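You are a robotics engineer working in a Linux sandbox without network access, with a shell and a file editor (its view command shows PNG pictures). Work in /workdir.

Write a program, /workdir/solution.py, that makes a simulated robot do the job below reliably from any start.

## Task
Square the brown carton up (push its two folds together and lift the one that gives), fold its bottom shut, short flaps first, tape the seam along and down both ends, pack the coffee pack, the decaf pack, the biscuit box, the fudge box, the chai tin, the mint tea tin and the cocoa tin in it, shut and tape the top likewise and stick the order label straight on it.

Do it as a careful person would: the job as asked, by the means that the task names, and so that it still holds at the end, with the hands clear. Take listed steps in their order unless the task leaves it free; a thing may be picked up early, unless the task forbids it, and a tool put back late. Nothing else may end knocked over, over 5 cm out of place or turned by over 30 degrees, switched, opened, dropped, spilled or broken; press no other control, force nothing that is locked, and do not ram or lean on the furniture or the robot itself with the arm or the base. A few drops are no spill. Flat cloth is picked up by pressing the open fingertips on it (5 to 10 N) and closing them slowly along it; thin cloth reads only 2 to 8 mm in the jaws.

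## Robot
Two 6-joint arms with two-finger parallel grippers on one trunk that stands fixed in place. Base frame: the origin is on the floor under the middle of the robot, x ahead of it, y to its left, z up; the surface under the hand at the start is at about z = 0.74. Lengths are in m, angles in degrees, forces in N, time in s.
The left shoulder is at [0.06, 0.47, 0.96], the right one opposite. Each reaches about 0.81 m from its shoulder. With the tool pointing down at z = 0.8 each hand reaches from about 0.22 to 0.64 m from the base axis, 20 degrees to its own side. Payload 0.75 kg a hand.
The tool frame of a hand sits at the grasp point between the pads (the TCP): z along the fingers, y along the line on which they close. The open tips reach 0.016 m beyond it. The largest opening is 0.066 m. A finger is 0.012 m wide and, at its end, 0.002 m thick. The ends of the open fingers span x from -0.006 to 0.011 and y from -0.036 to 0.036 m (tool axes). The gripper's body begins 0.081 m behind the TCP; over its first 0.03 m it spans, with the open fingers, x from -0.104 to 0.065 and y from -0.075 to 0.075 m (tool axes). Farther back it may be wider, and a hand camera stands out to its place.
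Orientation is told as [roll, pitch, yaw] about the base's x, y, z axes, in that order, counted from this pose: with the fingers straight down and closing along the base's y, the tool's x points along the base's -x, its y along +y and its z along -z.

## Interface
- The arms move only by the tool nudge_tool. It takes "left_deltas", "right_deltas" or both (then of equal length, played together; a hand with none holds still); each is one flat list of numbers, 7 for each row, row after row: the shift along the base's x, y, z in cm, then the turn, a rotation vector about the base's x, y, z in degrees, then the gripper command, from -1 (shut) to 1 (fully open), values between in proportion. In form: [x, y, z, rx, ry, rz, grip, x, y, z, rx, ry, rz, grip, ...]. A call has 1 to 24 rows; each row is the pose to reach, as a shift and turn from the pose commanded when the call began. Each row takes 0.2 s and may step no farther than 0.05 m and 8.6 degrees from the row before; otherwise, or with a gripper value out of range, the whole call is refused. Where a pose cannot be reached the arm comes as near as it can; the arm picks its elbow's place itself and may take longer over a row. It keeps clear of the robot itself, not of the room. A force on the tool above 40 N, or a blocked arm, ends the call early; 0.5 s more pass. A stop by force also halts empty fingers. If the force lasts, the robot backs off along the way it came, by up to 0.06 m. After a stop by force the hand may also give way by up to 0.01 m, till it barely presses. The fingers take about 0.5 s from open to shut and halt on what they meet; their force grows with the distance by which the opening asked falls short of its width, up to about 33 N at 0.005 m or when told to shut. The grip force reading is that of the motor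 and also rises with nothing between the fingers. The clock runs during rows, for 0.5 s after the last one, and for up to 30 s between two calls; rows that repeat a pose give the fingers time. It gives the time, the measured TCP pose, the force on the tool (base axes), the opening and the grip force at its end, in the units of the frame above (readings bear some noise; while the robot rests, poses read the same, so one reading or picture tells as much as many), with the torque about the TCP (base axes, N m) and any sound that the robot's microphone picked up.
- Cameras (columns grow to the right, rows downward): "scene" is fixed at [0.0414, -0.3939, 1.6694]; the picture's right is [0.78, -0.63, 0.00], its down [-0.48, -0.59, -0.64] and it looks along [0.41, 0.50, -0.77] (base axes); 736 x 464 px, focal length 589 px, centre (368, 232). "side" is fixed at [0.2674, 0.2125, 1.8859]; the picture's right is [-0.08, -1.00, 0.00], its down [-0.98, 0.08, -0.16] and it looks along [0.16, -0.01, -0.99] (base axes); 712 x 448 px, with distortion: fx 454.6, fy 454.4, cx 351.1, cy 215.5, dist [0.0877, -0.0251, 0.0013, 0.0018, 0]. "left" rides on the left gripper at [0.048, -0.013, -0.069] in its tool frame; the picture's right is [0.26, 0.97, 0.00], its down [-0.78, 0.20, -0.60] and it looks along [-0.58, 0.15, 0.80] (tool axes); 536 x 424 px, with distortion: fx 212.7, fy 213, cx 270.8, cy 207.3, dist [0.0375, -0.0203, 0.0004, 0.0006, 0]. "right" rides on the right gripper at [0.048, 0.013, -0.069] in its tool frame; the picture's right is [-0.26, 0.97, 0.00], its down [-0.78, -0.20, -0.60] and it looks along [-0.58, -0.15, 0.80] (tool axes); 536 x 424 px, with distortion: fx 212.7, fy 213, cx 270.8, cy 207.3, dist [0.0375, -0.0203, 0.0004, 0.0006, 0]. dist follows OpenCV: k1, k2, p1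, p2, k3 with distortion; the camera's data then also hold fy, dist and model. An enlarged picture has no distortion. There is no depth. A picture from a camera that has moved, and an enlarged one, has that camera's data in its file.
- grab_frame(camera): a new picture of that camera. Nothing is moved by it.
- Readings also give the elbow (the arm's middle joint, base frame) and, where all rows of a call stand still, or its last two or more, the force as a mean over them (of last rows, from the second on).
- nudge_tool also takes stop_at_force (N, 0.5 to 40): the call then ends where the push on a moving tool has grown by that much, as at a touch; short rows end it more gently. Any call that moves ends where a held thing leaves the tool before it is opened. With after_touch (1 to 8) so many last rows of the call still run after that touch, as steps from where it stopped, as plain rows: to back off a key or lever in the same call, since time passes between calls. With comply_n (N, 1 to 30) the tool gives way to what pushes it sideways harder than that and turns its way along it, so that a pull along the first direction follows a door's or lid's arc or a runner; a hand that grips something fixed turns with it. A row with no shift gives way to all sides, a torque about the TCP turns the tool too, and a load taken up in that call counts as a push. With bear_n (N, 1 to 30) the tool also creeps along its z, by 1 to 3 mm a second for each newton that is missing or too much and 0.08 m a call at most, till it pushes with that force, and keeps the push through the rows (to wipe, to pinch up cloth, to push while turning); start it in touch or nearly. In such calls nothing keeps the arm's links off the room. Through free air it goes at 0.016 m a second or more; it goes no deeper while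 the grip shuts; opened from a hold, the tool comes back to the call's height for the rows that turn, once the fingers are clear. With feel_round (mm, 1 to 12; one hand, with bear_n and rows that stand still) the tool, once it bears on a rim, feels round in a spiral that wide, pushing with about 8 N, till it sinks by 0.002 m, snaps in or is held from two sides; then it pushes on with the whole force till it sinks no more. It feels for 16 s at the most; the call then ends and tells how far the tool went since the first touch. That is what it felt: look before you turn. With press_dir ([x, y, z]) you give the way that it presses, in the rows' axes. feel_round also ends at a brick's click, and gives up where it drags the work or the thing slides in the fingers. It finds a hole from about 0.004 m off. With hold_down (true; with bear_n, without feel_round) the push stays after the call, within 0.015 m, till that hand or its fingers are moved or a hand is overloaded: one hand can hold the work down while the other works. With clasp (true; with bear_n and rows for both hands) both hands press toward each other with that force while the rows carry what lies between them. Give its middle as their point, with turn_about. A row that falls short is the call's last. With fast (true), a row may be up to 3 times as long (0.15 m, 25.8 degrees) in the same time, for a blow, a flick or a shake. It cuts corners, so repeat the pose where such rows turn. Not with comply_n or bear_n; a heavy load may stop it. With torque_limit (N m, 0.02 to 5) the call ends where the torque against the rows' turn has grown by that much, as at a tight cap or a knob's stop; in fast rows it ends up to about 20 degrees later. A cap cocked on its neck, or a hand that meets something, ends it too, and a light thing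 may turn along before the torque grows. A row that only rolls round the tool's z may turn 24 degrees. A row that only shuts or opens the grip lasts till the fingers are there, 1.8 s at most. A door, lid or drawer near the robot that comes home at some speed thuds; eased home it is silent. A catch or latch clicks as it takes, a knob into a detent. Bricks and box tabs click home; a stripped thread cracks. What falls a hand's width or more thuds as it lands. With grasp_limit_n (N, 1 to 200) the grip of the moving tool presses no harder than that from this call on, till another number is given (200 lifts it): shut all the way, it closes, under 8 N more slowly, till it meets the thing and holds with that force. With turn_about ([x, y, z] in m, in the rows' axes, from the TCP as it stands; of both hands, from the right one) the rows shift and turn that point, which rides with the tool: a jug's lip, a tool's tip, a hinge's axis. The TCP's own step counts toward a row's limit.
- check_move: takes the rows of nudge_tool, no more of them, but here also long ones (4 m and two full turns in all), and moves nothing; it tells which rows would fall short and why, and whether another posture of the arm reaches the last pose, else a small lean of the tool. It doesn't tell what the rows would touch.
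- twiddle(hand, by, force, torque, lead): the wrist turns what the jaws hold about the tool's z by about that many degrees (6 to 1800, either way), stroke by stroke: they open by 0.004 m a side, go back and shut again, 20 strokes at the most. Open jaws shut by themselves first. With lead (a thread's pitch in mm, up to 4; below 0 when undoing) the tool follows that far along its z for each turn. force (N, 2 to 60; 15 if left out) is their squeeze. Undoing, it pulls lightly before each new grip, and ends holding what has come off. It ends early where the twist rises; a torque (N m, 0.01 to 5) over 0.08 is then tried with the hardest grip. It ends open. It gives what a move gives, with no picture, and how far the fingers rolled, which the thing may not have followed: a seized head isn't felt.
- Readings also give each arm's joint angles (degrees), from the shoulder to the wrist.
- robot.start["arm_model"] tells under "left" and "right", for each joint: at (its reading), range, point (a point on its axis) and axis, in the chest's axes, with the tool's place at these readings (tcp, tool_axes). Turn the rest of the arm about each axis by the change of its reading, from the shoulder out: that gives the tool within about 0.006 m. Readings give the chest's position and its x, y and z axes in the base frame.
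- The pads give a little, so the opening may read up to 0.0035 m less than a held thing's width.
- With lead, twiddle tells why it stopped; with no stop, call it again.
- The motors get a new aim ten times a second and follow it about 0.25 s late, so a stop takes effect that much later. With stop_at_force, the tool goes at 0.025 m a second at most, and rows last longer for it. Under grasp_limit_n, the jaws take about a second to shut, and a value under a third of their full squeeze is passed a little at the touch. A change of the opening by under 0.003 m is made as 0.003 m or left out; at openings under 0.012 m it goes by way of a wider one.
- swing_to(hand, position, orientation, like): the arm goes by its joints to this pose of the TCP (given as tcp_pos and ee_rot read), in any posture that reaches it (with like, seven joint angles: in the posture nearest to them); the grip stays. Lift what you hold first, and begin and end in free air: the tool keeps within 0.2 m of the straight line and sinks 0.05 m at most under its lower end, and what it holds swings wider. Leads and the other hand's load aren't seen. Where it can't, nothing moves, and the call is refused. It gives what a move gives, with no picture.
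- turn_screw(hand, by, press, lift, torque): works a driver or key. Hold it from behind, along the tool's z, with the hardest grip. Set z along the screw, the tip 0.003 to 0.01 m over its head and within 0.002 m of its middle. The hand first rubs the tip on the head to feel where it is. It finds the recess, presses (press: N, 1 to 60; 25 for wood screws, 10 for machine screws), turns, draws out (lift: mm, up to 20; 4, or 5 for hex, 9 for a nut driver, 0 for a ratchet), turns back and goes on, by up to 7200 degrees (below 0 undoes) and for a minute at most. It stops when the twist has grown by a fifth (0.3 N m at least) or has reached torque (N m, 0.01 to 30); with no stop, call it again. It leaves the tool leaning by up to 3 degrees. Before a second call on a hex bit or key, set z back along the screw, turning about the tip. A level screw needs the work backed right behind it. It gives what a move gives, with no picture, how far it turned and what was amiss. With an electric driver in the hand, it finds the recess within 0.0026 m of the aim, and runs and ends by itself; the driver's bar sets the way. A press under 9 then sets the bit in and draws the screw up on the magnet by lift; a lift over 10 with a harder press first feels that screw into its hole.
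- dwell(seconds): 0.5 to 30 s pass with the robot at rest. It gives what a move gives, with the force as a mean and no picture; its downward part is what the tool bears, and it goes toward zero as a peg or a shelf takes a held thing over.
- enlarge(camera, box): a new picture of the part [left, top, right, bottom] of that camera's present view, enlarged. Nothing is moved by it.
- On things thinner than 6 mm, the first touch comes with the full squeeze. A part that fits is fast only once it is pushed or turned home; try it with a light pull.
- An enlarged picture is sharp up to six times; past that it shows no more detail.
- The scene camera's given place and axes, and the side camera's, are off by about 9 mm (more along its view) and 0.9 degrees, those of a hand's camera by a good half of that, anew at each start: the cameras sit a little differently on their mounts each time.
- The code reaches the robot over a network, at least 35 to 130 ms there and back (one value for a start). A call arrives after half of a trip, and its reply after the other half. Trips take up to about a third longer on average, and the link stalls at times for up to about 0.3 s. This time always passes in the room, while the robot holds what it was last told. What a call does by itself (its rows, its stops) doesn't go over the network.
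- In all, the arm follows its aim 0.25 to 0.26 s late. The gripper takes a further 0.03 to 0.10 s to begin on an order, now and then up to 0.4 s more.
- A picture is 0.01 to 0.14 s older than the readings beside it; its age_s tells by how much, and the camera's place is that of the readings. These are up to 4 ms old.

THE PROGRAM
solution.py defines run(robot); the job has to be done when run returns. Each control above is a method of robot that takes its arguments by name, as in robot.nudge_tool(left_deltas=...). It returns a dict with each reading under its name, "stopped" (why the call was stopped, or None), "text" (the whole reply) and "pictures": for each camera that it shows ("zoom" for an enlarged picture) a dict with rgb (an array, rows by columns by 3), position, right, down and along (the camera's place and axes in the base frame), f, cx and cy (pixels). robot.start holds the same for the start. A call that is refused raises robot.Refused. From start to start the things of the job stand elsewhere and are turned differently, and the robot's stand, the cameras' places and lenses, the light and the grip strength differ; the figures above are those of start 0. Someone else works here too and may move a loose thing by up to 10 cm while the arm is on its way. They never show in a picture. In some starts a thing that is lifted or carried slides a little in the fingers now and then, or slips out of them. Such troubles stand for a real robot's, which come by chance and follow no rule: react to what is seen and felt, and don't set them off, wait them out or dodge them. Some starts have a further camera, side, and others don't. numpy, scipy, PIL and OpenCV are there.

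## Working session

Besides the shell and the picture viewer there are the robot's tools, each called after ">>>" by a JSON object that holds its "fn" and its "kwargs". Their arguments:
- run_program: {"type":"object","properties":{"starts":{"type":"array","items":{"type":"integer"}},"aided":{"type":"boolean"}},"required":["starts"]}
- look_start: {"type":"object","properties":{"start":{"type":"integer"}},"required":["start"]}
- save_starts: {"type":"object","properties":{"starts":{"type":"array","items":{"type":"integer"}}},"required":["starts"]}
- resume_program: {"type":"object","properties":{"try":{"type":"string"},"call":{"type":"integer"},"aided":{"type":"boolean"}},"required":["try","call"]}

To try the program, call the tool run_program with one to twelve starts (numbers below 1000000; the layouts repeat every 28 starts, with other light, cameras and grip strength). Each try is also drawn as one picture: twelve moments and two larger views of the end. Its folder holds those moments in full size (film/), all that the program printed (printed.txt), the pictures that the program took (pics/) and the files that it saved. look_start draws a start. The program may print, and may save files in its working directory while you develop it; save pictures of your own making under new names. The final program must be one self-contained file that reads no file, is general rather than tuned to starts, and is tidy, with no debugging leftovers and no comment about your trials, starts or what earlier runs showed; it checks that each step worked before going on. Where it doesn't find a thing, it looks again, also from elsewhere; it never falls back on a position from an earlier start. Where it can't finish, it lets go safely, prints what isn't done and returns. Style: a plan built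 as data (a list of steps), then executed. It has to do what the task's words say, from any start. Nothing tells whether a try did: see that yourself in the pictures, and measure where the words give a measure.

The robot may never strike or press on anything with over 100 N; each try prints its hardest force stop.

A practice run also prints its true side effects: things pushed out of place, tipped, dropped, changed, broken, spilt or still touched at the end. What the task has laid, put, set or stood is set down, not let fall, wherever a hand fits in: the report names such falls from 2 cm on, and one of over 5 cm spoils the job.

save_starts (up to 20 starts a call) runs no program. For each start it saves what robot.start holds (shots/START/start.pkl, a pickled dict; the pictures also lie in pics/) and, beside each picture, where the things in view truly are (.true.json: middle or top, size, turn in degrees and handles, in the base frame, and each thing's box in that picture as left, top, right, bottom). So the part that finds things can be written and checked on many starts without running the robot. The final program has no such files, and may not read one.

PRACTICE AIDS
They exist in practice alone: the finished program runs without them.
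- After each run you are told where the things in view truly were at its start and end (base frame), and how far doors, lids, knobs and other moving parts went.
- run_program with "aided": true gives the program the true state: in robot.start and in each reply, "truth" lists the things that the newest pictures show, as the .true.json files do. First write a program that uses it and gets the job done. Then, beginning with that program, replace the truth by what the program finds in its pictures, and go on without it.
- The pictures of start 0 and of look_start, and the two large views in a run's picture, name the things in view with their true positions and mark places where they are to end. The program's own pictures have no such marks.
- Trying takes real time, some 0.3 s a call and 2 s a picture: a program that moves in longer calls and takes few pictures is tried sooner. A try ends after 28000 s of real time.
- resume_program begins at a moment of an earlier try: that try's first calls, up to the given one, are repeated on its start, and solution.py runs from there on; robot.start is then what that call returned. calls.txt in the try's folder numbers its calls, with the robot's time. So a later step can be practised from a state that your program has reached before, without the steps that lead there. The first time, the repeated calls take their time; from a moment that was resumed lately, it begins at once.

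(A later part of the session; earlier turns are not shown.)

```bash
cd /workdir && sed -n 1001,1420p solution.py
```

```text
            for roll in range(0, 360, 20):
                axes = tool_axes(target - eye, heading(roll)) @ rot(Y, 12)
                pose = Pose(eye - axes @ vec(0.048, -0.013 * arm.side, -0.069), axes)
                q, slack = arm.postures(pose)[0][0], arm.slack(pose)
                if slack > 3:
                    options.append((25 * rank + norm((q - arm.joints) * JOINT_SWEEP) / 2 - 2 * min(slack, 15), pose))
        for _, pose in sorted(options, key=lambda option: option[0]):
            if room(pose) > 0.03:
                return pose
        return None

    def look(self, arm):
        view = View(self.robot.grab_frame(camera=arm.name)["pictures"][arm.name], arm)
        if arm.grey is not None:
            view.balance(arm.grey)
            view.clear = arm.clear
        return view


def gap_to(blocks, points):
    """How near some points come to some blocks."""
    return min(np.linalg.norm(np.maximum(np.abs(pose.inv() @ np.array(points)) - np.array(size) / 2, 0), axis=1).min() for pose, size in blocks)


def paced(arm, way, most):
    """Thins out the joint angles of a way, so that each step moves and turns the tool by about so much."""
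    poses = [arm.chain(q)[2] for q in way]
    sizes = np.maximum([(np.array(a.gap(b)) / most).max() for a, b in zip(poses, poses[1:])], np.abs(np.diff(way, axis=0)).max(1) / 12)
    done = np.r_[0, np.cumsum(sizes)]
    return np.column_stack([np.interp(np.linspace(0, done[-1], math.ceil(done[-1] + 1e-6) + 1)[1:], done, joint) for joint in way.T])


def meet(ways):
    """Whether two arms come near each other when they go their ways in step."""
    for k in range(max(map(len, ways.values()))):
        (a, ra), (b, rb) = (arm.balls(way[min(k, len(way) - 1)], 0.066) for arm, way in ways.items())
        if (np.linalg.norm(a[:, None] - b, axis=2) - ra[:, None] - rb).min() < 0.03:
            return True
    return False


# ---------------------------------------------------------------- the job: looking

# pairs of places from which the two hands look round: x, y, z and turns about x, y, z from pointing down
SURVEY = [((0.36, 0.39, 0.91, -40, -5, 90), (0.51, -0.01, 0.95, 35, -30, 75)),
          ((0.46, 0.13, 1.11, -50, -30, 90), (0.47, -0.44, 0.92, 35, 5, 90)),
          ((0.40, 0.12, 0.94, 15, -30, 60), (0.30, -0.41, 0.94, 25, -20, 90)),
          ((0.43, 0.22, 0.90, -50, 20, 0), (0.49, -0.41, 0.91, 45, -10, 0)),
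          ((0.44, 0.16, 0.90, 0, -10, -90), (0.45, -0.25, 1.00, 45, -25, -90)),
          ((0.30, 0.24, 0.92, -20, -30, -90), (0.33, -0.36, 1.03, 0, -15, 0)),
          ((0.36, 0.32, 0.90, -40, -20, -15), (0.45, -0.03, 0.92, 40, 5, 30)),
          ((0.36, 0.35, 1.03, 0, -10, 0), (0.35, -0.02, 0.99, 5, -25, 30))]
# the table, the beam that carries the arms, and what stands at the table's back
ROOM = [(Pose((0.5, 0, TABLE - 0.1)), (1.2, 2.4, 0.2)), (Pose((0, 0, 0.7)), (0.3, 1.2, 0.28)), (Pose((0.86, 0.1, 0.87)), (0.2, 0.7, 0.26))]
UNSEEN = (Pose((0.5, 0, TABLE)), (0.6, 1.6, 0.16))  # what may stand on the table before it has been looked over
# places from which a hand looks at the carton (ahead of it, to the hand's side of it, height), each with others in its stead
OVER = ((-0.03, 0.14, 1.26), (-0.04, 0.16, 1.22), (-0.05, 0.18, 1.2), (-0.1, 0.24, 1.2))
BESIDE = ((-0.04, 0.3, 1.14), (-0.04, 0.3, 1.08), (-0.06, 0.24, 1.16), (-0.1, 0.36, 1.1), (0, 0.36, 1.05))
AHEAD = ((0.12, 0.24, 1.14), (0.12, 0.24, 1.08), (0.1, 0.26, 1.04), (0.06, 0.3, 1.08), (0, 0.36, 1.05))
BEHIND = ((-0.18, 0.17, 1.18), (-0.16, 0.18, 1.14), (-0.14, 0.2, 1.1), (-0.14, 0.3, 1.1))
SPOT = vec(0.39, -0.05)  # where both hands reach all round the carton


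class Eyes:
    """Keeps track of where the things are."""

    def __init__(self, robot):
        self.rig = Rig(robot, self.obstacles)
        self.arms = self.left, self.right = self.rig.arms
        self.carton, self.gun, self.label = Carton(), Gun(), order_label()
        self.goods = {item.name: item for item in goods()}
        self.things = [self.gun, self.label, *self.goods.values()]
        self.gun_home = self.held = self.holding = None
        self.attempt, self.extra, self.veer = 0, 0.0, np.zeros(3)

    def obstacles(self, *but):
        if self.carton.pose is None:
            return ROOM + [UNSEEN]
        return ROOM + [block for thing in [self.carton] + self.things if thing not in but for block in thing.bulk()]

    def lookalikes(self):
        """The outlines of the things on the table that may show in the colour of card."""
        return [thing.pose @ outline for thing, outline in
                [(self.gun, drum(0.062, 0.055, (0.036, 0.0085, 0))), (self.gun, block((0.09, 0.08, 0.055), (0.115, -0.025, 0)))]
                + [(item, block(item.size + 0.008)) for item in self.goods.values()] if thing.pose and thing.on_table]

    def look_round(self):
        views = []
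        for pair in SURVEY:
            poses = [Pose(p[:3], rot(X, p[3]) @ rot(Y, p[4]) @ rot(Z, p[5]) @ DOWN) for p in pair]
            self.rig.travel({arm: [pose, pose] for arm, pose in zip(self.arms, poses)}, grip=1)
            views += [self.rig.look(arm) for arm in self.arms]
        return views

    def survey(self):
        """Looks the table over, finds the things and learns the arms' and cameras' errors from them."""
        views, flat = self.look_round() + (self.look_over() if self.attempt else []), flat_carton()
        for arm in self.arms:
            study_hand(arm, [view for view in views if view.arm is arm])
        calibrate(self.arms, views, self.gun, flat, list(self.goods.values()))
        for arm in self.arms:
            arm.read(self.rig.reply)
            arm.aim = arm.pose
        for thing in [flat] + self.things:
            if thing.pose is None:
                self.pick_out(thing, views, BENCH)
        if flat.pose is None:
            raise Failed("the carton isn't found")
        flat.arrange(vec(*flat.state[:2], wrap(flat.state[2], 180)))
        self.carton.arrange(np.r_[(flat.pose @ (Y * WIDTH / 2))[:2], flat.state[2], FLAT, np.zeros(8)])
        for thing in self.things:
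            if thing.pose is None:
                self.find(thing)
        self.gun_home = self.gun.state

    def are_found(self):
        return self.gun_home is not None

    def pick_out(self, thing, views, area):
        """Searches an area for a thing, on its side too if it has fallen; leaves it where it was thought to be unless it is found."""
        known = thing.state, thing.pose
        others = [other for other in self.things if other is not thing and other.pose and other.on_table]
        avoid = [(other.pose @ other.foot, other.size[1] / 2 + 0.012) for other in others]
        if self.carton.pose and not self.carton.lying and thing in self.things:
            avoid += [(self.carton.pose @ (x * X), 0.1) for x in (-0.04, 0.04)]

        def best_fit():
            place, fit = search(views, thing, area, avoid)
            thing.arrange(place)
            return refine(views, thing) if fit > 0.45 else 0.0, (thing.state, thing.pose)

        fit, found = best_fit()
        if thing.has_fallen and fit < 0.75:
            thing.tip()
            if best_fit()[0] > max(fit + 0.05, 0.55):
                return True
            thing.tip()
        thing.state, thing.pose = found if fit > 0.45 else known
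        return fit > 0.45

    def confirm(self, thing, views):
        """Updates a thing's place from fresh pictures; false if they don't show it thereabouts."""
        known = thing.state
        if thing is self.carton:
            sigma = np.r_[0.02, 0.02, 6, np.zeros(9)]
            stays = match(views, thing, sigma, self.lookalikes()) > 0.8 and np.all(np.abs(thing.state - known) <= sigma * 0.7)
            thing.arrange(known)
            return stays
        if refine(views, thing) > 0.7:
            return True
        thing.arrange(known)
        return self.pick_out(thing, views, around(known, 0.13))

    def seek(self, thing):
        """Looks for a thing where it was, from several sides, and then all over the table; gives whether it is found."""
        if thing.pose:
            target = thing.pose @ (Z * thing.size[2])
            for arm in sorted(self.arms, key=lambda arm: norm(arm.shoulder - target)):
                for swing in (0, 50, -50):
                    toward = rot(Z, swing) @ unit((arm.shoulder - target) * vec(1, 1, 0))
                    pose = self.rig.vantage(arm, target, [target + out * toward + up * Z for out, up in ((0.08, 0.25), (0.18, 0.25), (0.2, 0.35))])
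                    if pose:
                        self.rig.travel({arm: [pose, pose]}, grip=1)
                        if self.pick_out(thing, [self.rig.look(arm)], around(thing.state, 0.15)):
                            return True
        return self.pick_out(thing, self.look_over(), BENCH)

    def find(self, thing):
        if thing is self.carton:
            self.watch()
        elif not self.seek(thing):
            raise Failed("the %s isn't found" % thing.name)

    def look_over(self):
        """Pictures of the whole table from high up."""
        views = []
        for arm in self.arms:
            for x, y in ((0.6, 0.05), (0.3, 0.05), (0.33, 0.5), (0.6, 0.45)):
                target = vec(x, y * arm.side, TABLE)
                pose = self.rig.vantage(arm, target, [vec(0.6 * x + 0.12, (0.5 * y + 0.17) * arm.side, z) for z in (1.16, 1.1, 1.2)])
                if pose:
                    self.rig.travel({arm: [pose, pose]}, grip=1)
                    views.append(self.rig.look(arm))
        return views

    def stand_back(self, *arms, eyes=BESIDE):
        """Takes hands to where they are out of the way and see the carton; gives those that get there."""
        target = self.carton.pose.p + 0.02 * Z
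        poses = {arm: self.rig.vantage(arm, target, [vec(target[0] + x, target[1] + y * arm.side, z) for x, y, z in eyes]) for arm in arms}
        paths = {arm: [pose, pose] for arm, pose in poses.items() if pose}
        if paths:
            self.rig.travel(paths, grip=1)
        return list(paths)

    def watch(self, *arms):
        """Looks at the carton and fits its place and its folds; gives the pictures."""
        carton, arms = self.carton, arms or self.arms
        look = lambda eyes: [self.rig.look(arm) for arm in self.stand_back(*arms, eyes=eyes)]
        known, over = carton.state, look(OVER)
        sigma = np.r_[0.04, 0.04, 12, 30 if carton.lying else 3, np.zeros(4), np.full(4, 0 if carton.lying else 20)]
        for eyes in (BESIDE, AHEAD, BEHIND):
            views = over + look(eyes)
            for turn in (0, 35, -35, 70, -70) if views else ():
                carton.arrange(known + turn * (np.arange(12) == 2))
                if match(views, carton, sigma, self.lookalikes()) > 0.85 and refine(views, carton, sigma / 4) > 0.55:
                    return views
            carton.arrange(known)
        raise Failed("the carton isn't as it should be")

    def stays(self, thing, paths):
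        """Takes open hands along {arm: [pose, ...]} as long as a look from each pose shows a thing where it was."""
        first = thing.pose
        for poses in zip(*paths.values()):
            self.rig.travel({arm: [pose] for arm, pose in zip(paths, poses)}, grip=1)
            self.rig.settle(*paths, within=0.003)
            for _ in range(3):
                last = thing.pose
                if not self.confirm(thing, [self.rig.look(arm) for arm in paths]):
                    self.find(thing)
                    return False
                if last.is_near(thing.pose, 0.004, 3):
                    break
            if not first.is_near(thing.pose, 0.015, 8):
                return False
        return True

    def approach(self, thing, plan):
        """Brings the hands to where they begin on a thing; `plan` gives their paths and whatever else it has chosen, which is handed on."""
        for _ in range(5):
            paths, choice = plan()
            if self.stays(thing, paths):
                return choice
        raise Failed("the %s doesn't stay put" % thing.name)

    def set_down(self, arm, pose, opening, speed=0.05):
        """Lowers what a hand holds onto what is to bear it, and opens the jaws so far."""
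        thing, arm.weight = arm.holds, 0.0
        self.rig.push(arm, pose, speed=speed, hold=1)
        thing.on_table = True
        arm.carry()
        self.rig.grip(arm, opening, hold=2)


def best_of(options, what):
    """The choice with the highest score among (score, choice); a score of None rules it out."""
    options = [option for option in options if option[0] is not None]
    if not options:
        raise Failed("there is no way to " + what)
    return max(options, key=lambda option: option[0])[1]


def ease(arm, poses, room=None, enough=10.0):
    """How much an arm has to spare at the tightest of some poses, up to enough; None if it can't take them all."""
    spare = enough
    for pose in poses:
        spare = min(spare, arm.slack(pose))
        if spare < 1:
            return None
    if np.abs(np.diff([arm.postures(pose)[0][0] for pose in poses], axis=0)).max(initial=0) > 140:
        return None
    if room:
        spare = min(spare, min(room(pose) for pose in poses) / 0.001 + 1)
    return spare if spare >= 1 else None


def less(score, cost):
    return None if score is None else score - cost


# ---------------------------------------------------------------- the job: the carton


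def on_flap(top, outward, along, fold, radius, off=0.0):
    """A point on an upper flap's outer face, or so far off it, and that face's normal; `outward` tells which flap."""
    hinge = outward * (vec(LENGTH, WIDTH, 0) + BOARD) / 2 + along + Z * (HINGES[int(outward[1] != 0)] - HINGES[1])
    c, s = math.cos(math.radians(fold)), math.sin(math.radians(fold))
    normal = outward * c + Z * s
    return top @ (hinge + radius * (Z * c - outward * s) + (BOARD + off) * normal), top.R @ normal


def pinch(flap, along, depth, skew, roll):
    """The tool pose that has a flap between the pads, so far from its free edge."""
    return flap.pose @ Pose((along, 0, FLAP - depth), tool_axes(rot(Y, skew) @ -Z, roll * Y))


def at_fold(carton, shear, forward, up=0.0, width=0.066):
    """The right hand's pose, leaning forward, with its outer fingertip at the lying carton's fold that gives."""
    fold = vec(0, -0.117, 0.003 + up) - WIDTH * rot(X, -shear) @ Y
    return carton.ground @ fingertip(fold, rot(X, np.interp(shear, [10, 90], [15, 40])) @ tool_axes(lean(forward, 0), Y), -width / 2)


class Folder(Eyes):
    """Squares, moves, folds and turns the carton."""

    def lean_for_fold(self):
        return best_of([(less(ease(self.right, [at_fold(self.carton, shear, forward) for shear in (FLAT, 60, 133)], enough=5), abs(forward - 8) / 10), forward)
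                        for forward in (0, 8, 15, 22, 30, 38)], "reach the carton's fold")

    def free_fold(self):
        """Slides the flat carton away from what leaves the right hand too little room at its fold."""
        rig, right, carton = self.rig, self.right, self.carton
        hand = lambda across, up: at_fold(carton, FLAT, self.lean_for_fold(), up).shifted(across * carton.ground.R[:, 1])
        lack = 0.003 - rig.clearance(right, 0.066, self.obstacles(carton)[1:])(hand(-0.026, 0))
        if lack < 0 or carton.state[SHEAR] > 6:
            return
        shift = (lack + 0.012) * carton.ground.R[:, 1]
        for item in self.goods.values():
            if gap_to(carton.bulk(), item.pose @ block(item.size) - shift) < 0.005:
                self.fetch(item)
        self.approach(carton, lambda: ({right: [hand(0.07, 0.07)]}, None))
        rig.move(right, hand(0.07, 0.016), speed=0.1)
        rig.push(right, hand(0.07, 0.004), hand(0.07, 0.004).shifted(shift), load=-4 * Z, speed=0.04)
        rig.move(right, right.aim.shifted(0.07 * Z))
        carton.expect([0, 1], carton.state[:2] + shift[:2])
        self.watch()

    def square(self):
        """Pushes the flat carton's folds together, raises the one that gives and creases the tube open.

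        It gives only to a push between its two layers, so the fingertips find their height from the table.
        On the way up the right jaws narrow, till they sit on the corner and can press it down.
        """
        rig, left, right, carton = self.rig, self.left, self.right, self.carton
        first = FLAT if carton.state[SHEAR] < 6 else min(carton.state[SHEAR], 80)
        width = lambda shear: np.interp(shear, [max(first, 30), max(first + 10, 70)], [0.066, 0.014])
        straddle = lambda shear, forward, up=0.0: at_fold(carton, shear, forward, up, width(shear))

        def fence(shear, x):
            up = np.interp(shear, [62, 100], [0, 0.065])
            axes = tool_axes(lean(np.interp(shear, [30, 62, 100], [18, 24, 58]), -90), Y)
            return carton.ground @ fingertip(vec(x, 0.124 - up / math.tan(math.radians(shear)), 0.004 + up), axes, -0.004)

        def plan():
            across, room = carton.ground.R[:, 1], rig.clearance(left, 0.008, self.obstacles(carton)[1:])
            stand = lambda x: fence(first, x).shifted(0.008 * across + 0.003 * Z)
            places = [(less(ease(left, [stand(x), fence(100, x)], room), 100 * abs(x)), x) for x in (0, -0.015, 0.015, -0.03, 0.03)]
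            if all(score is None for score, _ in places):
                self.fetch(min(self.goods.values(), key=lambda item: item.gap(stand(0).p)))
                return plan()
            x, forward = best_of(places, "hold the carton's fold"), self.lean_for_fold()
            return {left: [stand(x).shifted(0.075 * Z)], right: [straddle(first, forward).shifted(0.07 * Z - 0.026 * across)]}, (x, forward)

        def squeeze(*shears):
            """Takes the fingers along with the folds; gives how far they are apart in the end."""
            rig.follow({left: [fence(s, x) for s in shears], right: [straddle(s, forward, up) for s in shears]}, speed=0.07, touching=self.arms,
                       grips={right: [jaws(width(s)) for s in shears]},
                       loads={left: [-0.85 * (push(s) @ across) * across - np.interp(s, [55, 62], [4, 0]) * Z for s in shears],
                              right: [push(s) for s in shears]})
            return norm(left.pose @ vec(0.0025, 0, 0.016) - right.pose @ vec(0.0025, -0.033, 0.016))

        x, forward = self.approach(carton, plan)
        across, up = carton.ground.R[:, 1], (0.001, 0.0025, -0.0005)[self.attempt % 3] if first == FLAT else 0.0
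        ready = {left: fence(first, x).shifted(0.008 * across + 0.003 * Z), right: straddle(first, forward).shifted(-0.026 * across)}
        push = lambda s: (carton.ground.R @ unit(LENGTH * Y + WIDTH * rot(X, -s) @ Y) * np.interp(s, [FLAT, 5, 10, 20, 45, 90], [6, 21, 21, 15, 8, 3])
                          - np.interp(s, [80, 100], [0, 6]) * Z)
        rig.grip(left, 0.008, grasp_limit_n=200)
        rig.follow({arm: [pose.shifted(0.01 * Z)] for arm, pose in ready.items()}, speed=0.1)
        rig.settle(left, right, within=0.003)
        rig.follow({arm: [pose] for arm, pose in ready.items()}, speed=0.05, touching=self.arms)
        if first == FLAT:
            rig.follow({left: [ready[left].shifted(-0.005 * Z)], right: [ready[right].shifted(-0.011 * Z)]},
                       loads=dict.fromkeys(self.arms, -2 * Z), speed=0.03, touching=self.arms)
            up += (right.pose @ vec(0.0025, -0.033, 0.016))[2] - TABLE - 0.006 * math.sin(math.radians(forward))
            for gap in (0.026, 0.02, 0.014, 0.008):
                rig.move(right, straddle(first, forward, up).shifted(-gap * across), speed=0.03)
            carton.expect([0, 1], carton.state[:2] + 0.008 * across[:2])  # the left fingertip keeps its hold on the table
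        rig.follow({left: [fence(first, x)], right: [straddle(first, forward, up)]}, loads={left: -4 * Z}, speed=0.03, touching=self.arms)
        apart = squeeze(first, first)
        if first == FLAT and not 0.005 < apart - squeeze(5, 10, 20, 30) < 0.026:
            squeeze(20, 10, first)
            rig.follow({arm: [pose, pose.shifted(0.08 * Z)] for arm, pose in ready.items()}, touching=self.arms)
            raise Failed("the fold doesn't give")
        squeeze(*[s for s in (10, 20, 30, 40, 50, 55, 62, 70, 80, 90, 100) if s > (30 if first == FLAT else first)])
        rig.push(left, left.aim.shifted(0.02 * across), left.aim.shifted(0.14 * across + 0.06 * Z), speed=0.2)
        rig.push(right, *[straddle(s, forward) for s in (110, 120, 133)], load=[push(s) for s in (110, 120, 133)], speed=0.07)
        rig.wait(8)
        rig.push(right, *[straddle(s, forward) for s in (125, 115, 105, 95, 85)], load=np.outer([-5, -5, -4, -2, 0], Z), speed=0.08)
        rig.move(right, right.aim.back(0.06))
        carton.expect(SHEAR, 88)
        self.watch()

    def is_square(self):
        return abs(self.carton.state[SHEAR] - 90) < 10

    def carry_by_flap(self, options, way, what):
        """Pinches a flap in the easiest of some manners and takes the carton along a way.

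        A manner is (cost, arm, flap, how far the pinch may bend it at first, along, depth, skew, roll).
        """
        rig, carton = self.rig, self.carton
        hover = lambda pose, distance: pose.back(distance).shifted(0.02 * Z)

        def plan():
            scored, around = [], self.obstacles(carton)
            for cost, arm, number, bend, *manner in options:
                flap = carton.pieces[number]
                pose = pinch(flap, *manner)
                first = pose.turned(flap.pose.R[:, 0], bend)
                poses = [place @ carton.pose.inv() @ pose for place in way()]
                score = ease(arm, [hover(first, 0.06), first] + poses + [poses[-1].back(0.06)], enough=4)
                beside = [block for piece in carton.pieces[4:] if piece is not flap for block in piece.bulk()]
                if score and ease(arm, [first], rig.clearance(arm, 0.045, beside)) and ease(arm, poses, rig.clearance(arm, 0.045, around)):
                    scored.append((score - cost, (arm, first, pose)))
            arm, first, _ = choice = best_of(scored, what)
            return {arm: [hover(first, 0.045)]}, choice

        arm, first, pose = self.approach(carton, plan)
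        rig.move(arm, first, speed=0.08, grip=jaws(0.045))
        if rig.grip(arm, 0, grasp_limit_n=200) < 0.0008:
            raise Failed("the flap isn't between the fingers")
        rig.push(arm, *[place @ carton.pose.inv() @ pose for place in way()], speed=0.1, spin=35)
        rig.grip(arm, 0.04, hold=2)
        rig.move(arm, arm.aim.back(0.06))

    def stand_up(self):
        """Stands the tube on the work spot with its bottom flaps up."""
        carton = self.carton
        end = Pose(vec(*SPOT, TABLE + HINGES[1] + FLAP), np.column_stack([Y, X, -Z]))
        half = vec(LENGTH / 2 + BOARD, WIDTH / 2 + BOARD, HINGES[1] + FLAP)
```

```bash
cd /workdir && sed -n 1421,1840p solution.py
```

```text
        def way():
            poses = [carton.pose.toward(end, t) for t in np.linspace(0, 1, 17)]
            return [Pose(vec(*pose.p[:2], TABLE + np.abs(pose.R[2]) @ half + 0.04), pose.R) for pose in poses] + [end]

        self.carry_by_flap([(abs(skew - 30) / 10 + 80 * along - bend / 4, arm, LOWER[1], bend, -arm.side * along, 0.012, -arm.side * skew, roll)
                            for arm, bend, along, skew, roll in product(self.arms, (0, -8, -14), (0, 0.025, 0.06), (30, 45), (1, -1))],
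                           way, "stand the carton up")
        carton.lying = False
        carton.arrange(np.r_[SPOT, 90, 90, np.zeros(8)])
        self.watch()

    def is_standing(self):
        return not self.carton.lying

    def shift(self, yaw, lift):
        """Brings the carton onto the work spot at a yaw, by an upright long flap."""
        carton = self.carton
        end = lambda: Pose(vec(*SPOT, carton.pose.p[2]), rot(Z, yaw))
        way = lambda: [carton.pose.toward(end(), t).shifted(lift * Z) for t in np.linspace(0, 1, 7)] + [end()]
        for _ in range(4):
            if carton.pose.is_near(end(), 0.015, 5) or self.are_folded(LONG, 25):
                return
            self.carry_by_flap([(abs(skew) / 20 + abs(carton.state[flap]) / 3, arm, flap, 0, 0, 0.016, skew, roll) for arm in self.arms
                                for flap in LONG for skew in (0, -20, 20, -35, 35) for roll in (1, -1)], way, "move the carton")
            carton.expect([0, 1, 2], [*SPOT, yaw])
            self.watch()
        raise Failed("the carton doesn't get to the work spot")

    def fold_short(self, most, slants):
        """Folds both short flaps in, past level, and holds them there till the creases keep them down."""
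        rig, carton = self.rig, self.carton

        def hand(arm, fold, off=0.0):
            top = carton.top.turned(Z, 180 * (carton.state[2] < 0))
            point, normal = on_flap(top, arm.side * X, -0.042 * Y, fold, 0.055, off)
            slant = np.tan(np.radians([np.interp(fold, [0, most], slants), 25]))
            return fingertip(point, top.R @ tool_axes(-vec(arm.side * slant[0], slant[1], 1), X)), normal

        def sweep(folds, force):
            rig.follow({arm: [hand(arm, fold)[0] for fold in folds] for arm in self.arms}, speed=0.08, touching=self.arms,
                       loads={arm: [-force(fold) * hand(arm, fold)[1] for fold in folds] for arm in self.arms})

        first = lambda: min(0, *carton.state[SHORT])
        self.approach(carton, lambda: ({arm: [hand(arm, first(), 0.03)[0].shifted(0.06 * Z)] for arm in self.arms}, None))
        rig.follow({arm: [arm.aim] * 3 + [hand(arm, first(), 0.014)[0]] for arm in self.arms}, grips=dict.fromkeys(self.arms, -1), grasp_limit_n=200)
        rig.settle(*self.arms, within=0.003)
        sweep(np.linspace(first(), most, 14), lambda fold: np.interp(fold, [0, 70], [0, 6.5]))
        rig.wait(8)
        sweep(np.linspace(most - 15, most / 2, 5), lambda fold: np.interp(fold, [most / 2 + 15, most - 15], [0, 3]))
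        rig.follow({arm: [arm.aim.shifted(0.14 * Z)] for arm in self.arms})
        carton.expect(SHORT, 0.61 * most)
        self.watch()

    def are_folded(self, flaps, least):
        return self.carton.state[flaps].min() > least

    def trap_short(self):
        """Wedges the springy short flaps down and folds one long flap over them, which then keeps them in."""
        rig, left, right, carton = self.rig, self.left, self.right, self.carton
        wedge = lambda: carton.top @ fingertip(vec(0.052, 0.015, -0.008), rot(Y, -20) @ tool_axes(lean(12, 90), -X), -0.034)

        def hand(fold):
            pose = max((fingertip(vec(0.097, (WIDTH + BOARD) / 2, 0.055), tool_axes(lean(45, 180), roll * Y)) for roll in (1, -1)), key=lambda p: p.R[2, 0])
            return carton.top @ pose.turned(X, fold, Y * (WIDTH + BOARD) / 2)

        first = lambda: hand(carton.state[LONG[0]])
        self.approach(carton, lambda: ({left: [wedge().shifted(0.14 * Z)], right: [first().back(0.065)]}, None))
        rig.follow({left: [wedge().shifted(0.06 * Z)], right: [first()]}, speed=0.08, grips={right: jaws(0.033)})
        if rig.grip(right, 0, grasp_limit_n=200) < 0.0008:
            raise Failed("the flap isn't between the fingers")
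        rig.push(left, wedge(), load=-3 * Z)
        rig.push(right, *map(hand, (10, 20, 30, 45)), load=-4 * Z, spin=25)
        rig.push(left, wedge().shifted(0.14 * Z), wedge().shifted(0.15 * Z + 0.1 * Y), speed=0.12)
        rig.push(right, hand(55), hand(70), load=-4 * Z, spin=25)
        rig.wait(4)
        rig.push(right, hand(55), hand(40), spin=25)
        rig.grip(right, 0.033, hold=2)
        rig.move(right, hand(40).back(0.07))
        carton.expect(LONG[0], 40)
        self.watch()

    def fold_long(self):
        """Folds both long flaps shut; the left hand stays on them, a finger on each.

        Stiff flaps are folded together, each backing the other; one that is creased is pinned down first.
        """
        rig, left, right, carton = self.rig, self.left, self.right, self.carton

        def hand(arm, share, off=0.0):
            first = carton.state[LONG[arm is right]]
            fold = np.interp(share, [0, 1], [np.interp(first, [-90, 0, 8, 48], [-90, 0, 0, 38]), 90])
            point, normal = on_flap(carton.top, arm.side * Y, X * (-0.027 if arm is left else -0.05), fold, np.interp(fold, [0, 45], [0.076, 0.064]), off)
            axes = carton.top.R @ tool_axes(lean(45 if arm is left else 52, -90 * arm.side), -X)
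            return fingertip(point, axes, -0.033 * (arm is left)), normal * np.clip(0.2 + 4.5 * share, 0, 1)

        def sweep(shares, forces):
            rig.follow({arm: [hand(arm, share)[0] for share in shares[arm]] for arm in self.arms}, speed=0.06, touching=self.arms,
                       loads={arm: [-force * hand(arm, share)[1] for share in shares[arm]] for arm, force in zip(self.arms, forces)})

        self.approach(carton, lambda: ({arm: [hand(arm, 0, 0.04)[0].shifted(0.04 * Z)] for arm in self.arms}, None))
        rig.follow({arm: [arm.aim] * 2 + [hand(arm, 0, 0.014)[0]] for arm in self.arms}, grips={right: -1}, grasp_limit_n=200)
        rig.settle(left, right, within=0.003)
        before, shares = carton.pose, np.linspace(0, 1, 10)
        if carton.state[LONG[0]] > 20:
            sweep({left: shares, right: [0]}, (7, 0))
            sweep({left: [1], right: shares}, (14, 7))
        else:
            sweep({left: shares, right: shares}, (7, 7))
        pivot = left.aim @ vec(0.0025, -0.033, 0.016)
        way = [left.aim.turned(carton.top.R[:, 1], 7, pivot).turned(Z, turn, pivot) for turn in (0, 13, 26, 38)] + [left.aim.turned(Z, 38, pivot)]
        rig.push(left, *way, load=np.outer([-7, -7, -7, -7, -15], Z), spin=25)
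        self.holding = left.aim
        rig.move(right, right.aim.shifted(0.015 * Z), right.aim.back(0.12).shifted(0.03 * Z))
        carton.expect(UPPER, 90)
        self.watch(right)
        if not (self.are_folded(LONG, 80) and before.is_near(carton.pose, 0.02, 6)):
            raise Failed("a long flap isn't held down")

    def tilt_between(self, views):
        """By how much the carton between the shut fingertips has rolled past upright, by the outline of its long walls."""
        points, shown = [], []
        for view in views:
            wall = Pose(view.arm.pose @ vec(0.0025, 0, 0.016), self.carton.pose.R)
            pixels, tip, eye = np.array(list(product(*[range(3, n, 6) for n in view.size]))), view.project(wall.p)[0], wall.inv() @ view.pose
            sights = view.sights(pixels) @ eye.R.T
            fingers = view.at(BLACK.mask(view), pixels) | (pixels[:, 1] > tip[1] + 0.35 * np.abs(pixels[:, 0] - tip[0]))
            shown.append(np.where(view.at(CARD.mask(view), pixels), 1, fingers - 1) * (sights[:, 1] * eye.p[1] < 0))
            points.append(eye.p - sights * eye.p[1] / sights[:, 1:2])
        points, shown, half = np.vstack(points), np.concatenate(shown), vec(LENGTH / 2 + BOARD, 1, HINGES[1] + FLAP / 2)
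        fit = lambda tilt, slid: shown[np.all(np.abs(points @ rot(Y, -tilt) - vec(0.01, 0, slid)) < half, 1)].sum()
        return max((fit(tilt, slid), tilt) for tilt, slid in product(range(-50, 120, 4), (0.005, 0.012, 0.019)))[1]

    def turn_over(self):
        """Takes the carton between two fingertips below its middle, so that its weight helps as they roll it over, and sets it down.

        It slips round them by chance, so they look how it hangs and roll it upright; lower down, the table keeps it so.
        """
        rig, carton = self.rig, self.carton

        def hand(arm, x, height, roll, off=0.0):
            along = lean(79, -90 * arm.side)
            axes = tool_axes(along, rot(along, roll * arm.side) @ (-arm.side * X))
            return carton.pose @ fingertip(vec(x, arm.side * (WIDTH / 2 + BOARD + off), TABLE + height - carton.pose.p[2]), axes)

        def go(*way, force=6.0, **options):
            rig.follow({arm: [hand(arm, *point) for point in way] for arm in self.arms}, speed=0.1, touching=self.arms,
                       loads={arm: -arm.side * force * carton.pose.R[:, 1] for arm in self.arms}, **options)

        self.approach(carton, lambda: ({arm: [hand(arm, 0.012, 0.15, -55, 0.06)] for arm in self.arms}, None))
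        rig.follow({arm: [arm.aim] * 3 + [hand(arm, 0.012, 0.101, -55, 0.012)] for arm in self.arms}, grips=dict.fromkeys(self.arms, -1), grasp_limit_n=200)
        rig.settle(*self.arms)
        go((0.012, 0.101, -55), hold=1)
        go((0.012, 0.21, -55))
        roll = 90
        go((0.027, 0.21, 20), (0.042, 0.21, roll), hold=2)
        for _ in range(4):
            tilt = self.tilt_between([rig.look(arm) for arm in self.arms])
            if abs(tilt + 8) < 15:
                break
            roll = np.clip(roll - tilt - 8, -10, 140)
            go((0.042, 0.21, roll), hold=2)
        go((-0.02, 0.17, roll), (-0.02, 0.132, roll), (-0.018, 0.115, 130), (-0.014, 0.0905, 130))
        go((-0.014, 0.0905, 130, 0.005), (-0.014, 0.11, 130, 0.04), (-0.014, 0.16, 130, 0.06), force=0.0)

    def is_open_side_up(self):
        """Whether the carton stands with its taped side out of sight."""
        carton = self.carton
        carton.expect(LOWER + UPPER, [90] * 4 + [0] * 4)
        if taped_share(self.watch(), carton.top.shifted((FLAP - BOARD) * Z), SEAM) > 0.5:
            carton.expect(LOWER + UPPER, [0] * 4 + [90] * 4)
        return not self.are_folded(LONG, 45)


# ---------------------------------------------------------------- the job: taping

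GUN_HANDLE = vec(-0.052, -0.017, 0.029)
GUN_GRIP = Pose(GUN_HANDLE, tool_axes(lean(48, 0), -Y))
ROLLER = 0.012  # its radius
TAIL = 0.043  # how far the tape goes down each end


class HeldGun(Thing):
    """The gun in a hand; its state is how far it has slid and turned in the fingers."""

    def __init__(self, gun, arm):
        super().__init__(gun.name, gun.parts, gun.blocks)
        self.gun, self.arm = gun, arm
        self.arrange(np.zeros(6))

    def arrange(self, state):
        self.state = np.array(state, float)
        self.arm.carry(self.gun, GUN_GRIP.inv() @ Pose(GUN_HANDLE + state[:3], from_turn(state[3:])) @ Pose(-GUN_HANDLE))
        self.pose = self.arm.pose @ self.arm.in_hand

    def hand_for(self, top, x, z, pitch):
        """The tool pose that has the gun upright over the seam, nose down by a pitch, with its roller at x, z."""
        return top @ Pose((x, 0, z), rot(Y, pitch) @ rot(X, 90)) @ Pose(-self.gun.contact) @ self.arm.in_hand.inv()


class Taper(Folder):
    """Works the tape gun."""

    def over_gun(self, pose):
        """The hand's poses, by height, over its pose at the lying gun; a little askew or ahead if the arm is cramped."""
        options = []
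        for twist, ahead in product(range(-12, 13, 2), (0, 0.005, 0.01, 0.015)):
            over = lambda height, low=pose.turned(Z, twist).shifted(ahead * X): low.shifted(height * Z)
            options.append((less(ease(self.right, [over(0.09), over(0)], enough=4), abs(twist) / 5 + ahead / 0.008), over))
        return best_of(options, "reach the gun")

    def lay_gun(self):
        """Takes the gun, which has come to stand on its roller, by the top of its roll and tips it back onto its side."""
        rig, right, gun = self.rig, self.right, self.gun

        def way(grip):
            ground, first = Pose(vec(*gun.state[:2], TABLE), rot(Z, gun.state[2])), gun.pose @ grip
            tipped = [first.turned(ground.R[:, 0], -angle, ground @ (0.025 * Y)).shifted(ground.R @ vec(0, -0.0008 * angle, 0.004)) for angle in (0, 30, 62)]
            return [first.back(0.06), first, *tipped, tipped[-1].back(0.07)]

        def plan():
            room = rig.clearance(right, 0.066, self.obstacles(gun))
            grips = [Pose((0.036, 0.0085, 0.029), tool_axes(rot(Z, tilt) @ -Y, roll * Z)).back(0.044) for tilt, roll in product((0, 20, -20, 40), (1, -1))]
            grip = best_of([(ease(right, way(grip), room), grip) for grip in grips], "lay the gun on its side")
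            return {right: way(grip)[:1]}, grip

        _, first, *tipped, away = way(self.approach(gun, plan))
        rig.move(right, first, speed=0.08)
        if not 0.04 < rig.grip(right, 0, hold=4, grasp_limit_n=200) < 0.06:
            raise Failed("the gun's roll isn't between the fingers")
        rig.push(right, *tipped, spin=25)
        rig.grip(right, 0.066)
        rig.push(right, away)
        gun.tip()
        self.find(gun)
        if gun.upright:
            raise Failed("the gun doesn't tip over")

    def take_gun(self):
        rig, right, gun = self.rig, self.right, self.gun
        if gun.upright:
            self.lay_gun()
        over = lambda height: self.over_gun(gun.pose @ GUN_GRIP)(height)
        self.approach(gun, lambda: ({right: [over(0.09), over(0.05)]}, None))
        rig.move(right, over(0.03), grip=jaws(0.052), speed=0.1)
        rig.move(right, over(0.0), speed=0.08)
        if not 0.017 < rig.grip(right, 0, hold=4, grasp_limit_n=200) < 0.027:
            raise Failed("the gun's handle isn't between the fingers")
        self.held, gun.on_table, gun.has_fallen = HeldGun(gun, right), False, False
        rig.push(right, right.aim.shifted(0.08 * Z), speed=0.1)
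        self.check_gun()

    def sees_gun(self):
        """Looks how far the gun has slid and swung in the fingers; false if that can't be made out."""
        views, held, fits = [self.rig.look(self.right)], self.held, []
        known = held.state
        for slide in (0, 0.008, -0.008, 0.016):
            for swing in (0, 7, -7, -14):
                held.arrange(known + vec(slide, 0, 0, 0, swing, 0))
                fits.append((refine(views, held, (0.01, 0.001, 0.005, 1.5, 8, 2)), held.state))
        fit, state = max(fits, key=lambda fit: fit[0])
        held.arrange(state if fit > 0.5 else known)
        return fit > 0.5

    def check_gun(self):
        if not self.sees_gun():
            raise Failed("the gun isn't in the hand as it should be")

    def put_gun(self):
        """Lays the gun back where it was found."""
        rig, right, gun = self.rig, self.right, self.gun
        over = lambda height: self.over_gun(gun.pose @ Pose(-self.held.state[0] * X) @ GUN_GRIP)(height)
        for _ in range(3):
            if self.is_gun_back():
                return
            if gun.on_table:
                self.take_gun()
            gun.arrange(self.gun_home)
            rig.travel({right: [over(0.06)]}, speed=0.15, spin=30)
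            gun.has_fallen = not self.sees_gun()
            rig.move(right, over(0.018), speed=0.1)
            rig.settle(right, within=0.003)
            self.set_down(right, over(0.002), 0.052)
            rig.move(right, right.aim.shifted(0.07 * Z), grip=1)
            if not self.confirm(gun, [rig.look(right)]):
                self.find(gun)
        raise Failed("the gun isn't back in its place")

    def is_gun_back(self):
        gun = self.gun
        return gun.on_table and not gun.has_fallen and np.all(np.abs(wrap(gun.state - self.gun_home)) < (0.03, 0.025, 18))

    def roll(self, way, normal=Z, force=0.0, trim=0.0):
        """Rolls the gun through points (x, z, pitch) on a face of the carton, steering it onto the middle and, on a wall, to its height.

        The load is trimmed by up to so many newtons to keep up the force.
        """
        rig, left, right, top = self.rig, self.left, self.right, self.carton.top
        for point in way:
            push = -(force + self.extra) * top.R @ normal
            rig.follow({right: [self.held.hand_for(top, *point).shifted(top.R @ self.veer)], left: [self.holding]}, speed=0.06, spin=25,
                       touching=self.arms, loads={right: push, left: -16 * Z - 0.3 * push * vec(1, 1, 0)})
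            self.extra = np.clip(self.extra + 0.5 * (force - right.felt() @ top.R @ normal), -0.4 * trim, trim)
            miss = (top.inv() @ right.pose @ right.contact - point[1] * Z) * vec(0, 1, abs(normal[0]))
            self.veer = np.clip(self.veer - 0.6 * miss, -0.012, 0.012)

    def ease_off(self, point):
        self.extra, self.veer = 0.0, np.zeros(3)
        self.roll([point])

    def hop(self, *way):
        """Takes the gun through the air to its next face."""
        self.extra, self.veer = 0.0, np.zeros(3)
        self.rig.move(self.right, *[self.held.hand_for(self.carton.top, *point) for point in way], speed=0.08, spin=25)
        self.check_gun()
        self.rig.move(self.right, self.held.hand_for(self.carton.top, *way[-1]))
        self.rig.settle(self.right, within=0.003)

    def tape(self):
        """Runs the tape up the far end, along the seam and down the near end, and cuts it there."""
        rig, left, right, top = self.rig, self.left, self.right, self.carton.top
        wall, along = LENGTH / 2 + BOARD + ROLLER, lambda *xs: [(x, ROLLER + BOARD / 2, np.interp(x, [-0.115, 0.115], [35, 60])) for x in xs]
        rig.travel({right: [self.held.hand_for(top, wall + 0.03, 0.0, 72)]}, speed=0.15, spin=30)
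        self.hop((wall + 0.02, 0.008 - TAIL, 78))
        rig.sounds.clear()
        for force in (1, 2, 4, 6.5, 9, 9, 10.5, 12):
            self.roll([(wall, 0.004 - TAIL, 78)], X, force)
            if "rip" in rig.sounds:
                break
            self.check_gun()
        else:
            self.ease_off((wall + 0.02, 0.004 - TAIL, 78))
            raise Failed("the tape doesn't take on the far end")
        self.roll([(wall, 0.006 - TAIL, 78), (wall, -0.024, 78), (wall, -0.008, 76)], X, max(force, 9))
        self.ease_off((wall + 0.002, -0.004, 74))
        self.hop((wall + 0.002, 0.022, 68), (0.112, 0.022, 60))
        self.roll(along(0.11, 0.11, 0.085, 0.06, 0.04), Z, 9, 6)
        self.holding = top @ fingertip(vec(-0.02, 0.062, 0), tool_axes(lean(45, -90), -X))
        rig.move(left, left.aim.shifted(0.02 * Z), self.holding.shifted(0.03 * Z + 0.02 * top.R[:, 1]), self.holding.shifted(0.012 * Z), speed=0.1)
        self.roll(along(0.04, 0.01, -0.02, -0.05, -0.08, -0.104), Z, 9, 6)
        self.ease_off((-0.116, 0.018, 34))
        self.hop((-wall - 0.012, 0.018, 33), (-wall - 0.012, -0.014, 30))
        self.roll([(-wall, z, 30) for z in (-0.014, -0.016, -0.028, 0.005 - TAIL)], -X, 7, 2)
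        is_cut = lambda: rig.sounds[-1] == "snap"
        for pitch, force in ((36, 4), (42, 4), (48, 4), (53, 5), (58, 6.5), (63, 8), (66, 9.5), (66, 11)):
            if not is_cut():
                self.roll([(-wall, 0.012 - TAIL, pitch)], -X, force)
        self.ease_off((-wall - 0.03, -TAIL, 50))
        rig.move(right, self.held.hand_for(top, -wall - 0.03, 0.04, 50), speed=0.1)
        if not is_cut():
            raise Failed("the tape isn't cut")
        rig.move(left, left.aim.shifted(0.02 * Z), left.aim.back(0.08).shifted(0.03 * Z))
        self.stand_back(left)

    def is_taped(self):
        """Whether the upper flaps lie shut, with tape along the seam and down both ends."""
        views, top = self.watch(), self.carton.top
        if not self.are_folded(LONG, 77) or taped_share(views, top, SEAM) < 0.85:
            return False
        for end in (1, -1):
            line = [(end * (LENGTH / 2 + BOARD), 0, z) for z in np.linspace(-0.012, -0.03, 7)]
            pose = self.rig.vantage(self.right, top @ line[3], [top @ vec(end * x, -y, z) for x, y, z in
                                                                ((0.25, 0.06, 0.12), (0.22, 0.1, 0.1), (0.2, 0.1, 0.16), (0.19, 0.15, 0.2))])
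            if pose:
                self.rig.travel({self.right: [pose, pose]})
                views = [self.rig.look(self.right)]
            if taped_share(views, top, line) < 0.6:
                return False
        return True


# ---------------------------------------------------------------- the job: packing

PACKING_YAW, FLOOR, WORK_RADIUS = -55, -0.0965, 0.165
SLOTS = {"coffee pack": (-0.055, 0.058), "decaf pack": (0.055, 0.058), "biscuit box": (-0.045, -0.058), "fudge box": (0.06, -0.058),
         "chai tin": (0.063, -0.003), "mint tea tin": (0.005, -0.003), "cocoa tin": (-0.06, -0.003)}


def way_down(pose):
    """The poses by which a hand comes to a good."""
    return [pose.back(0.08).shifted(0.025 * Z), pose.back(0.022).shifted(0.015 * Z), pose]


def pushed_round(item, end, side, angle):
    """A good's pose once a push on a long side, near an end, has turned it so far."""
    pivot = -end * X * (0.27 * norm(item.size[:2])) ** 2 / (item.size[0] / 2 - 0.011)
    return item.pose.turned(Z, -end * side * angle, item.pose @ pivot)


def way_round(item, end, side, angle, axes):
    """The poses by which shut fingers with these axes push a good round."""
    def hand(share, off=0.0, up=0.0):
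        pose = pushed_round(item, end, side, angle * share)
        off += 0.006 + max(0.0, 0.014 * side * pose.R[:, 1] @ axes[:, 2] / -axes[2, 2])
        return fingertip(pose @ (item.size * vec(end / 2, side / 2, 1) + vec(-0.011 * end, side * off, up - 0.014)), axes)
    return [hand(0, 0.01, 0.03).back(0.06), hand(0, 0.01, 0.025), hand(0, 0.01), *map(hand, np.linspace(0, 1, 5)), hand(1, 0.008, 0.02).back(0.05)]


def way_along(item, shift, axes):
    """The poses by which shut fingers with these axes draw a good along by its top."""
    hand = lambda share, up=0.0: fingertip(item.pose @ (Z * (item.size[2] + 0.002 + up)) + share * shift, axes)
    return [hand(0, 0.03).back(0.05), hand(0, 0.03), hand(0, 0.012), *map(hand, (0, 0, 0.5, 1)), hand(1, 0.03).back(0.03)]


def way_in(arm, top, item, grasp):
    """The best way of a good from above the carton into its slot, with its score; goods along a wall go in tilted."""
    (x, y), options = SLOTS[item.name], []
    row = round(y / 0.06)
    for yaw, tilt, dx in product((0, 180), (20, 24, 26, 28) if row else (0,), (0, -0.008, 0.008)):
        slot = Pose((x + dx, y, FLOOR + 0.003), rot(Z, yaw)).turned(X, row * tilt, vec(0, y - row * item.size[1] / 2, FLOOR + 0.003))
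        hull = slot @ grasp @ HAND_HULL
        gaps = (vec(LENGTH, WIDTH) / 2 - np.abs(hull[:, :2])).min(1) + 0.005 * (HAND_HULL[:, 2] < -0.1)  # what comes later only brushes the flaps aside
        fit = gaps[hull[:, 2] < FLAP + 0.012].min()
        if fit > 0.005:
            low = top @ slot @ grasp
            above = [low.shifted(0.22 * Z).turned(np.cross(low.p - arm.shoulder, Z), turn) for turn in (0, 10, 20, 30)]
            way = [next((pose for pose in above if arm.slack(pose) > 5), above[-1]), low.shifted(0.11 * Z), low]
            options.append((less(ease(arm, way, enough=6), abs(dx) / 0.01 - dx * np.sign(x) / 0.02 + tilt / 15 - min(fit, 0.014) / 0.0015), way))
    return max((option for option in options if option[0] is not None), key=lambda option: option[0], default=None)
```

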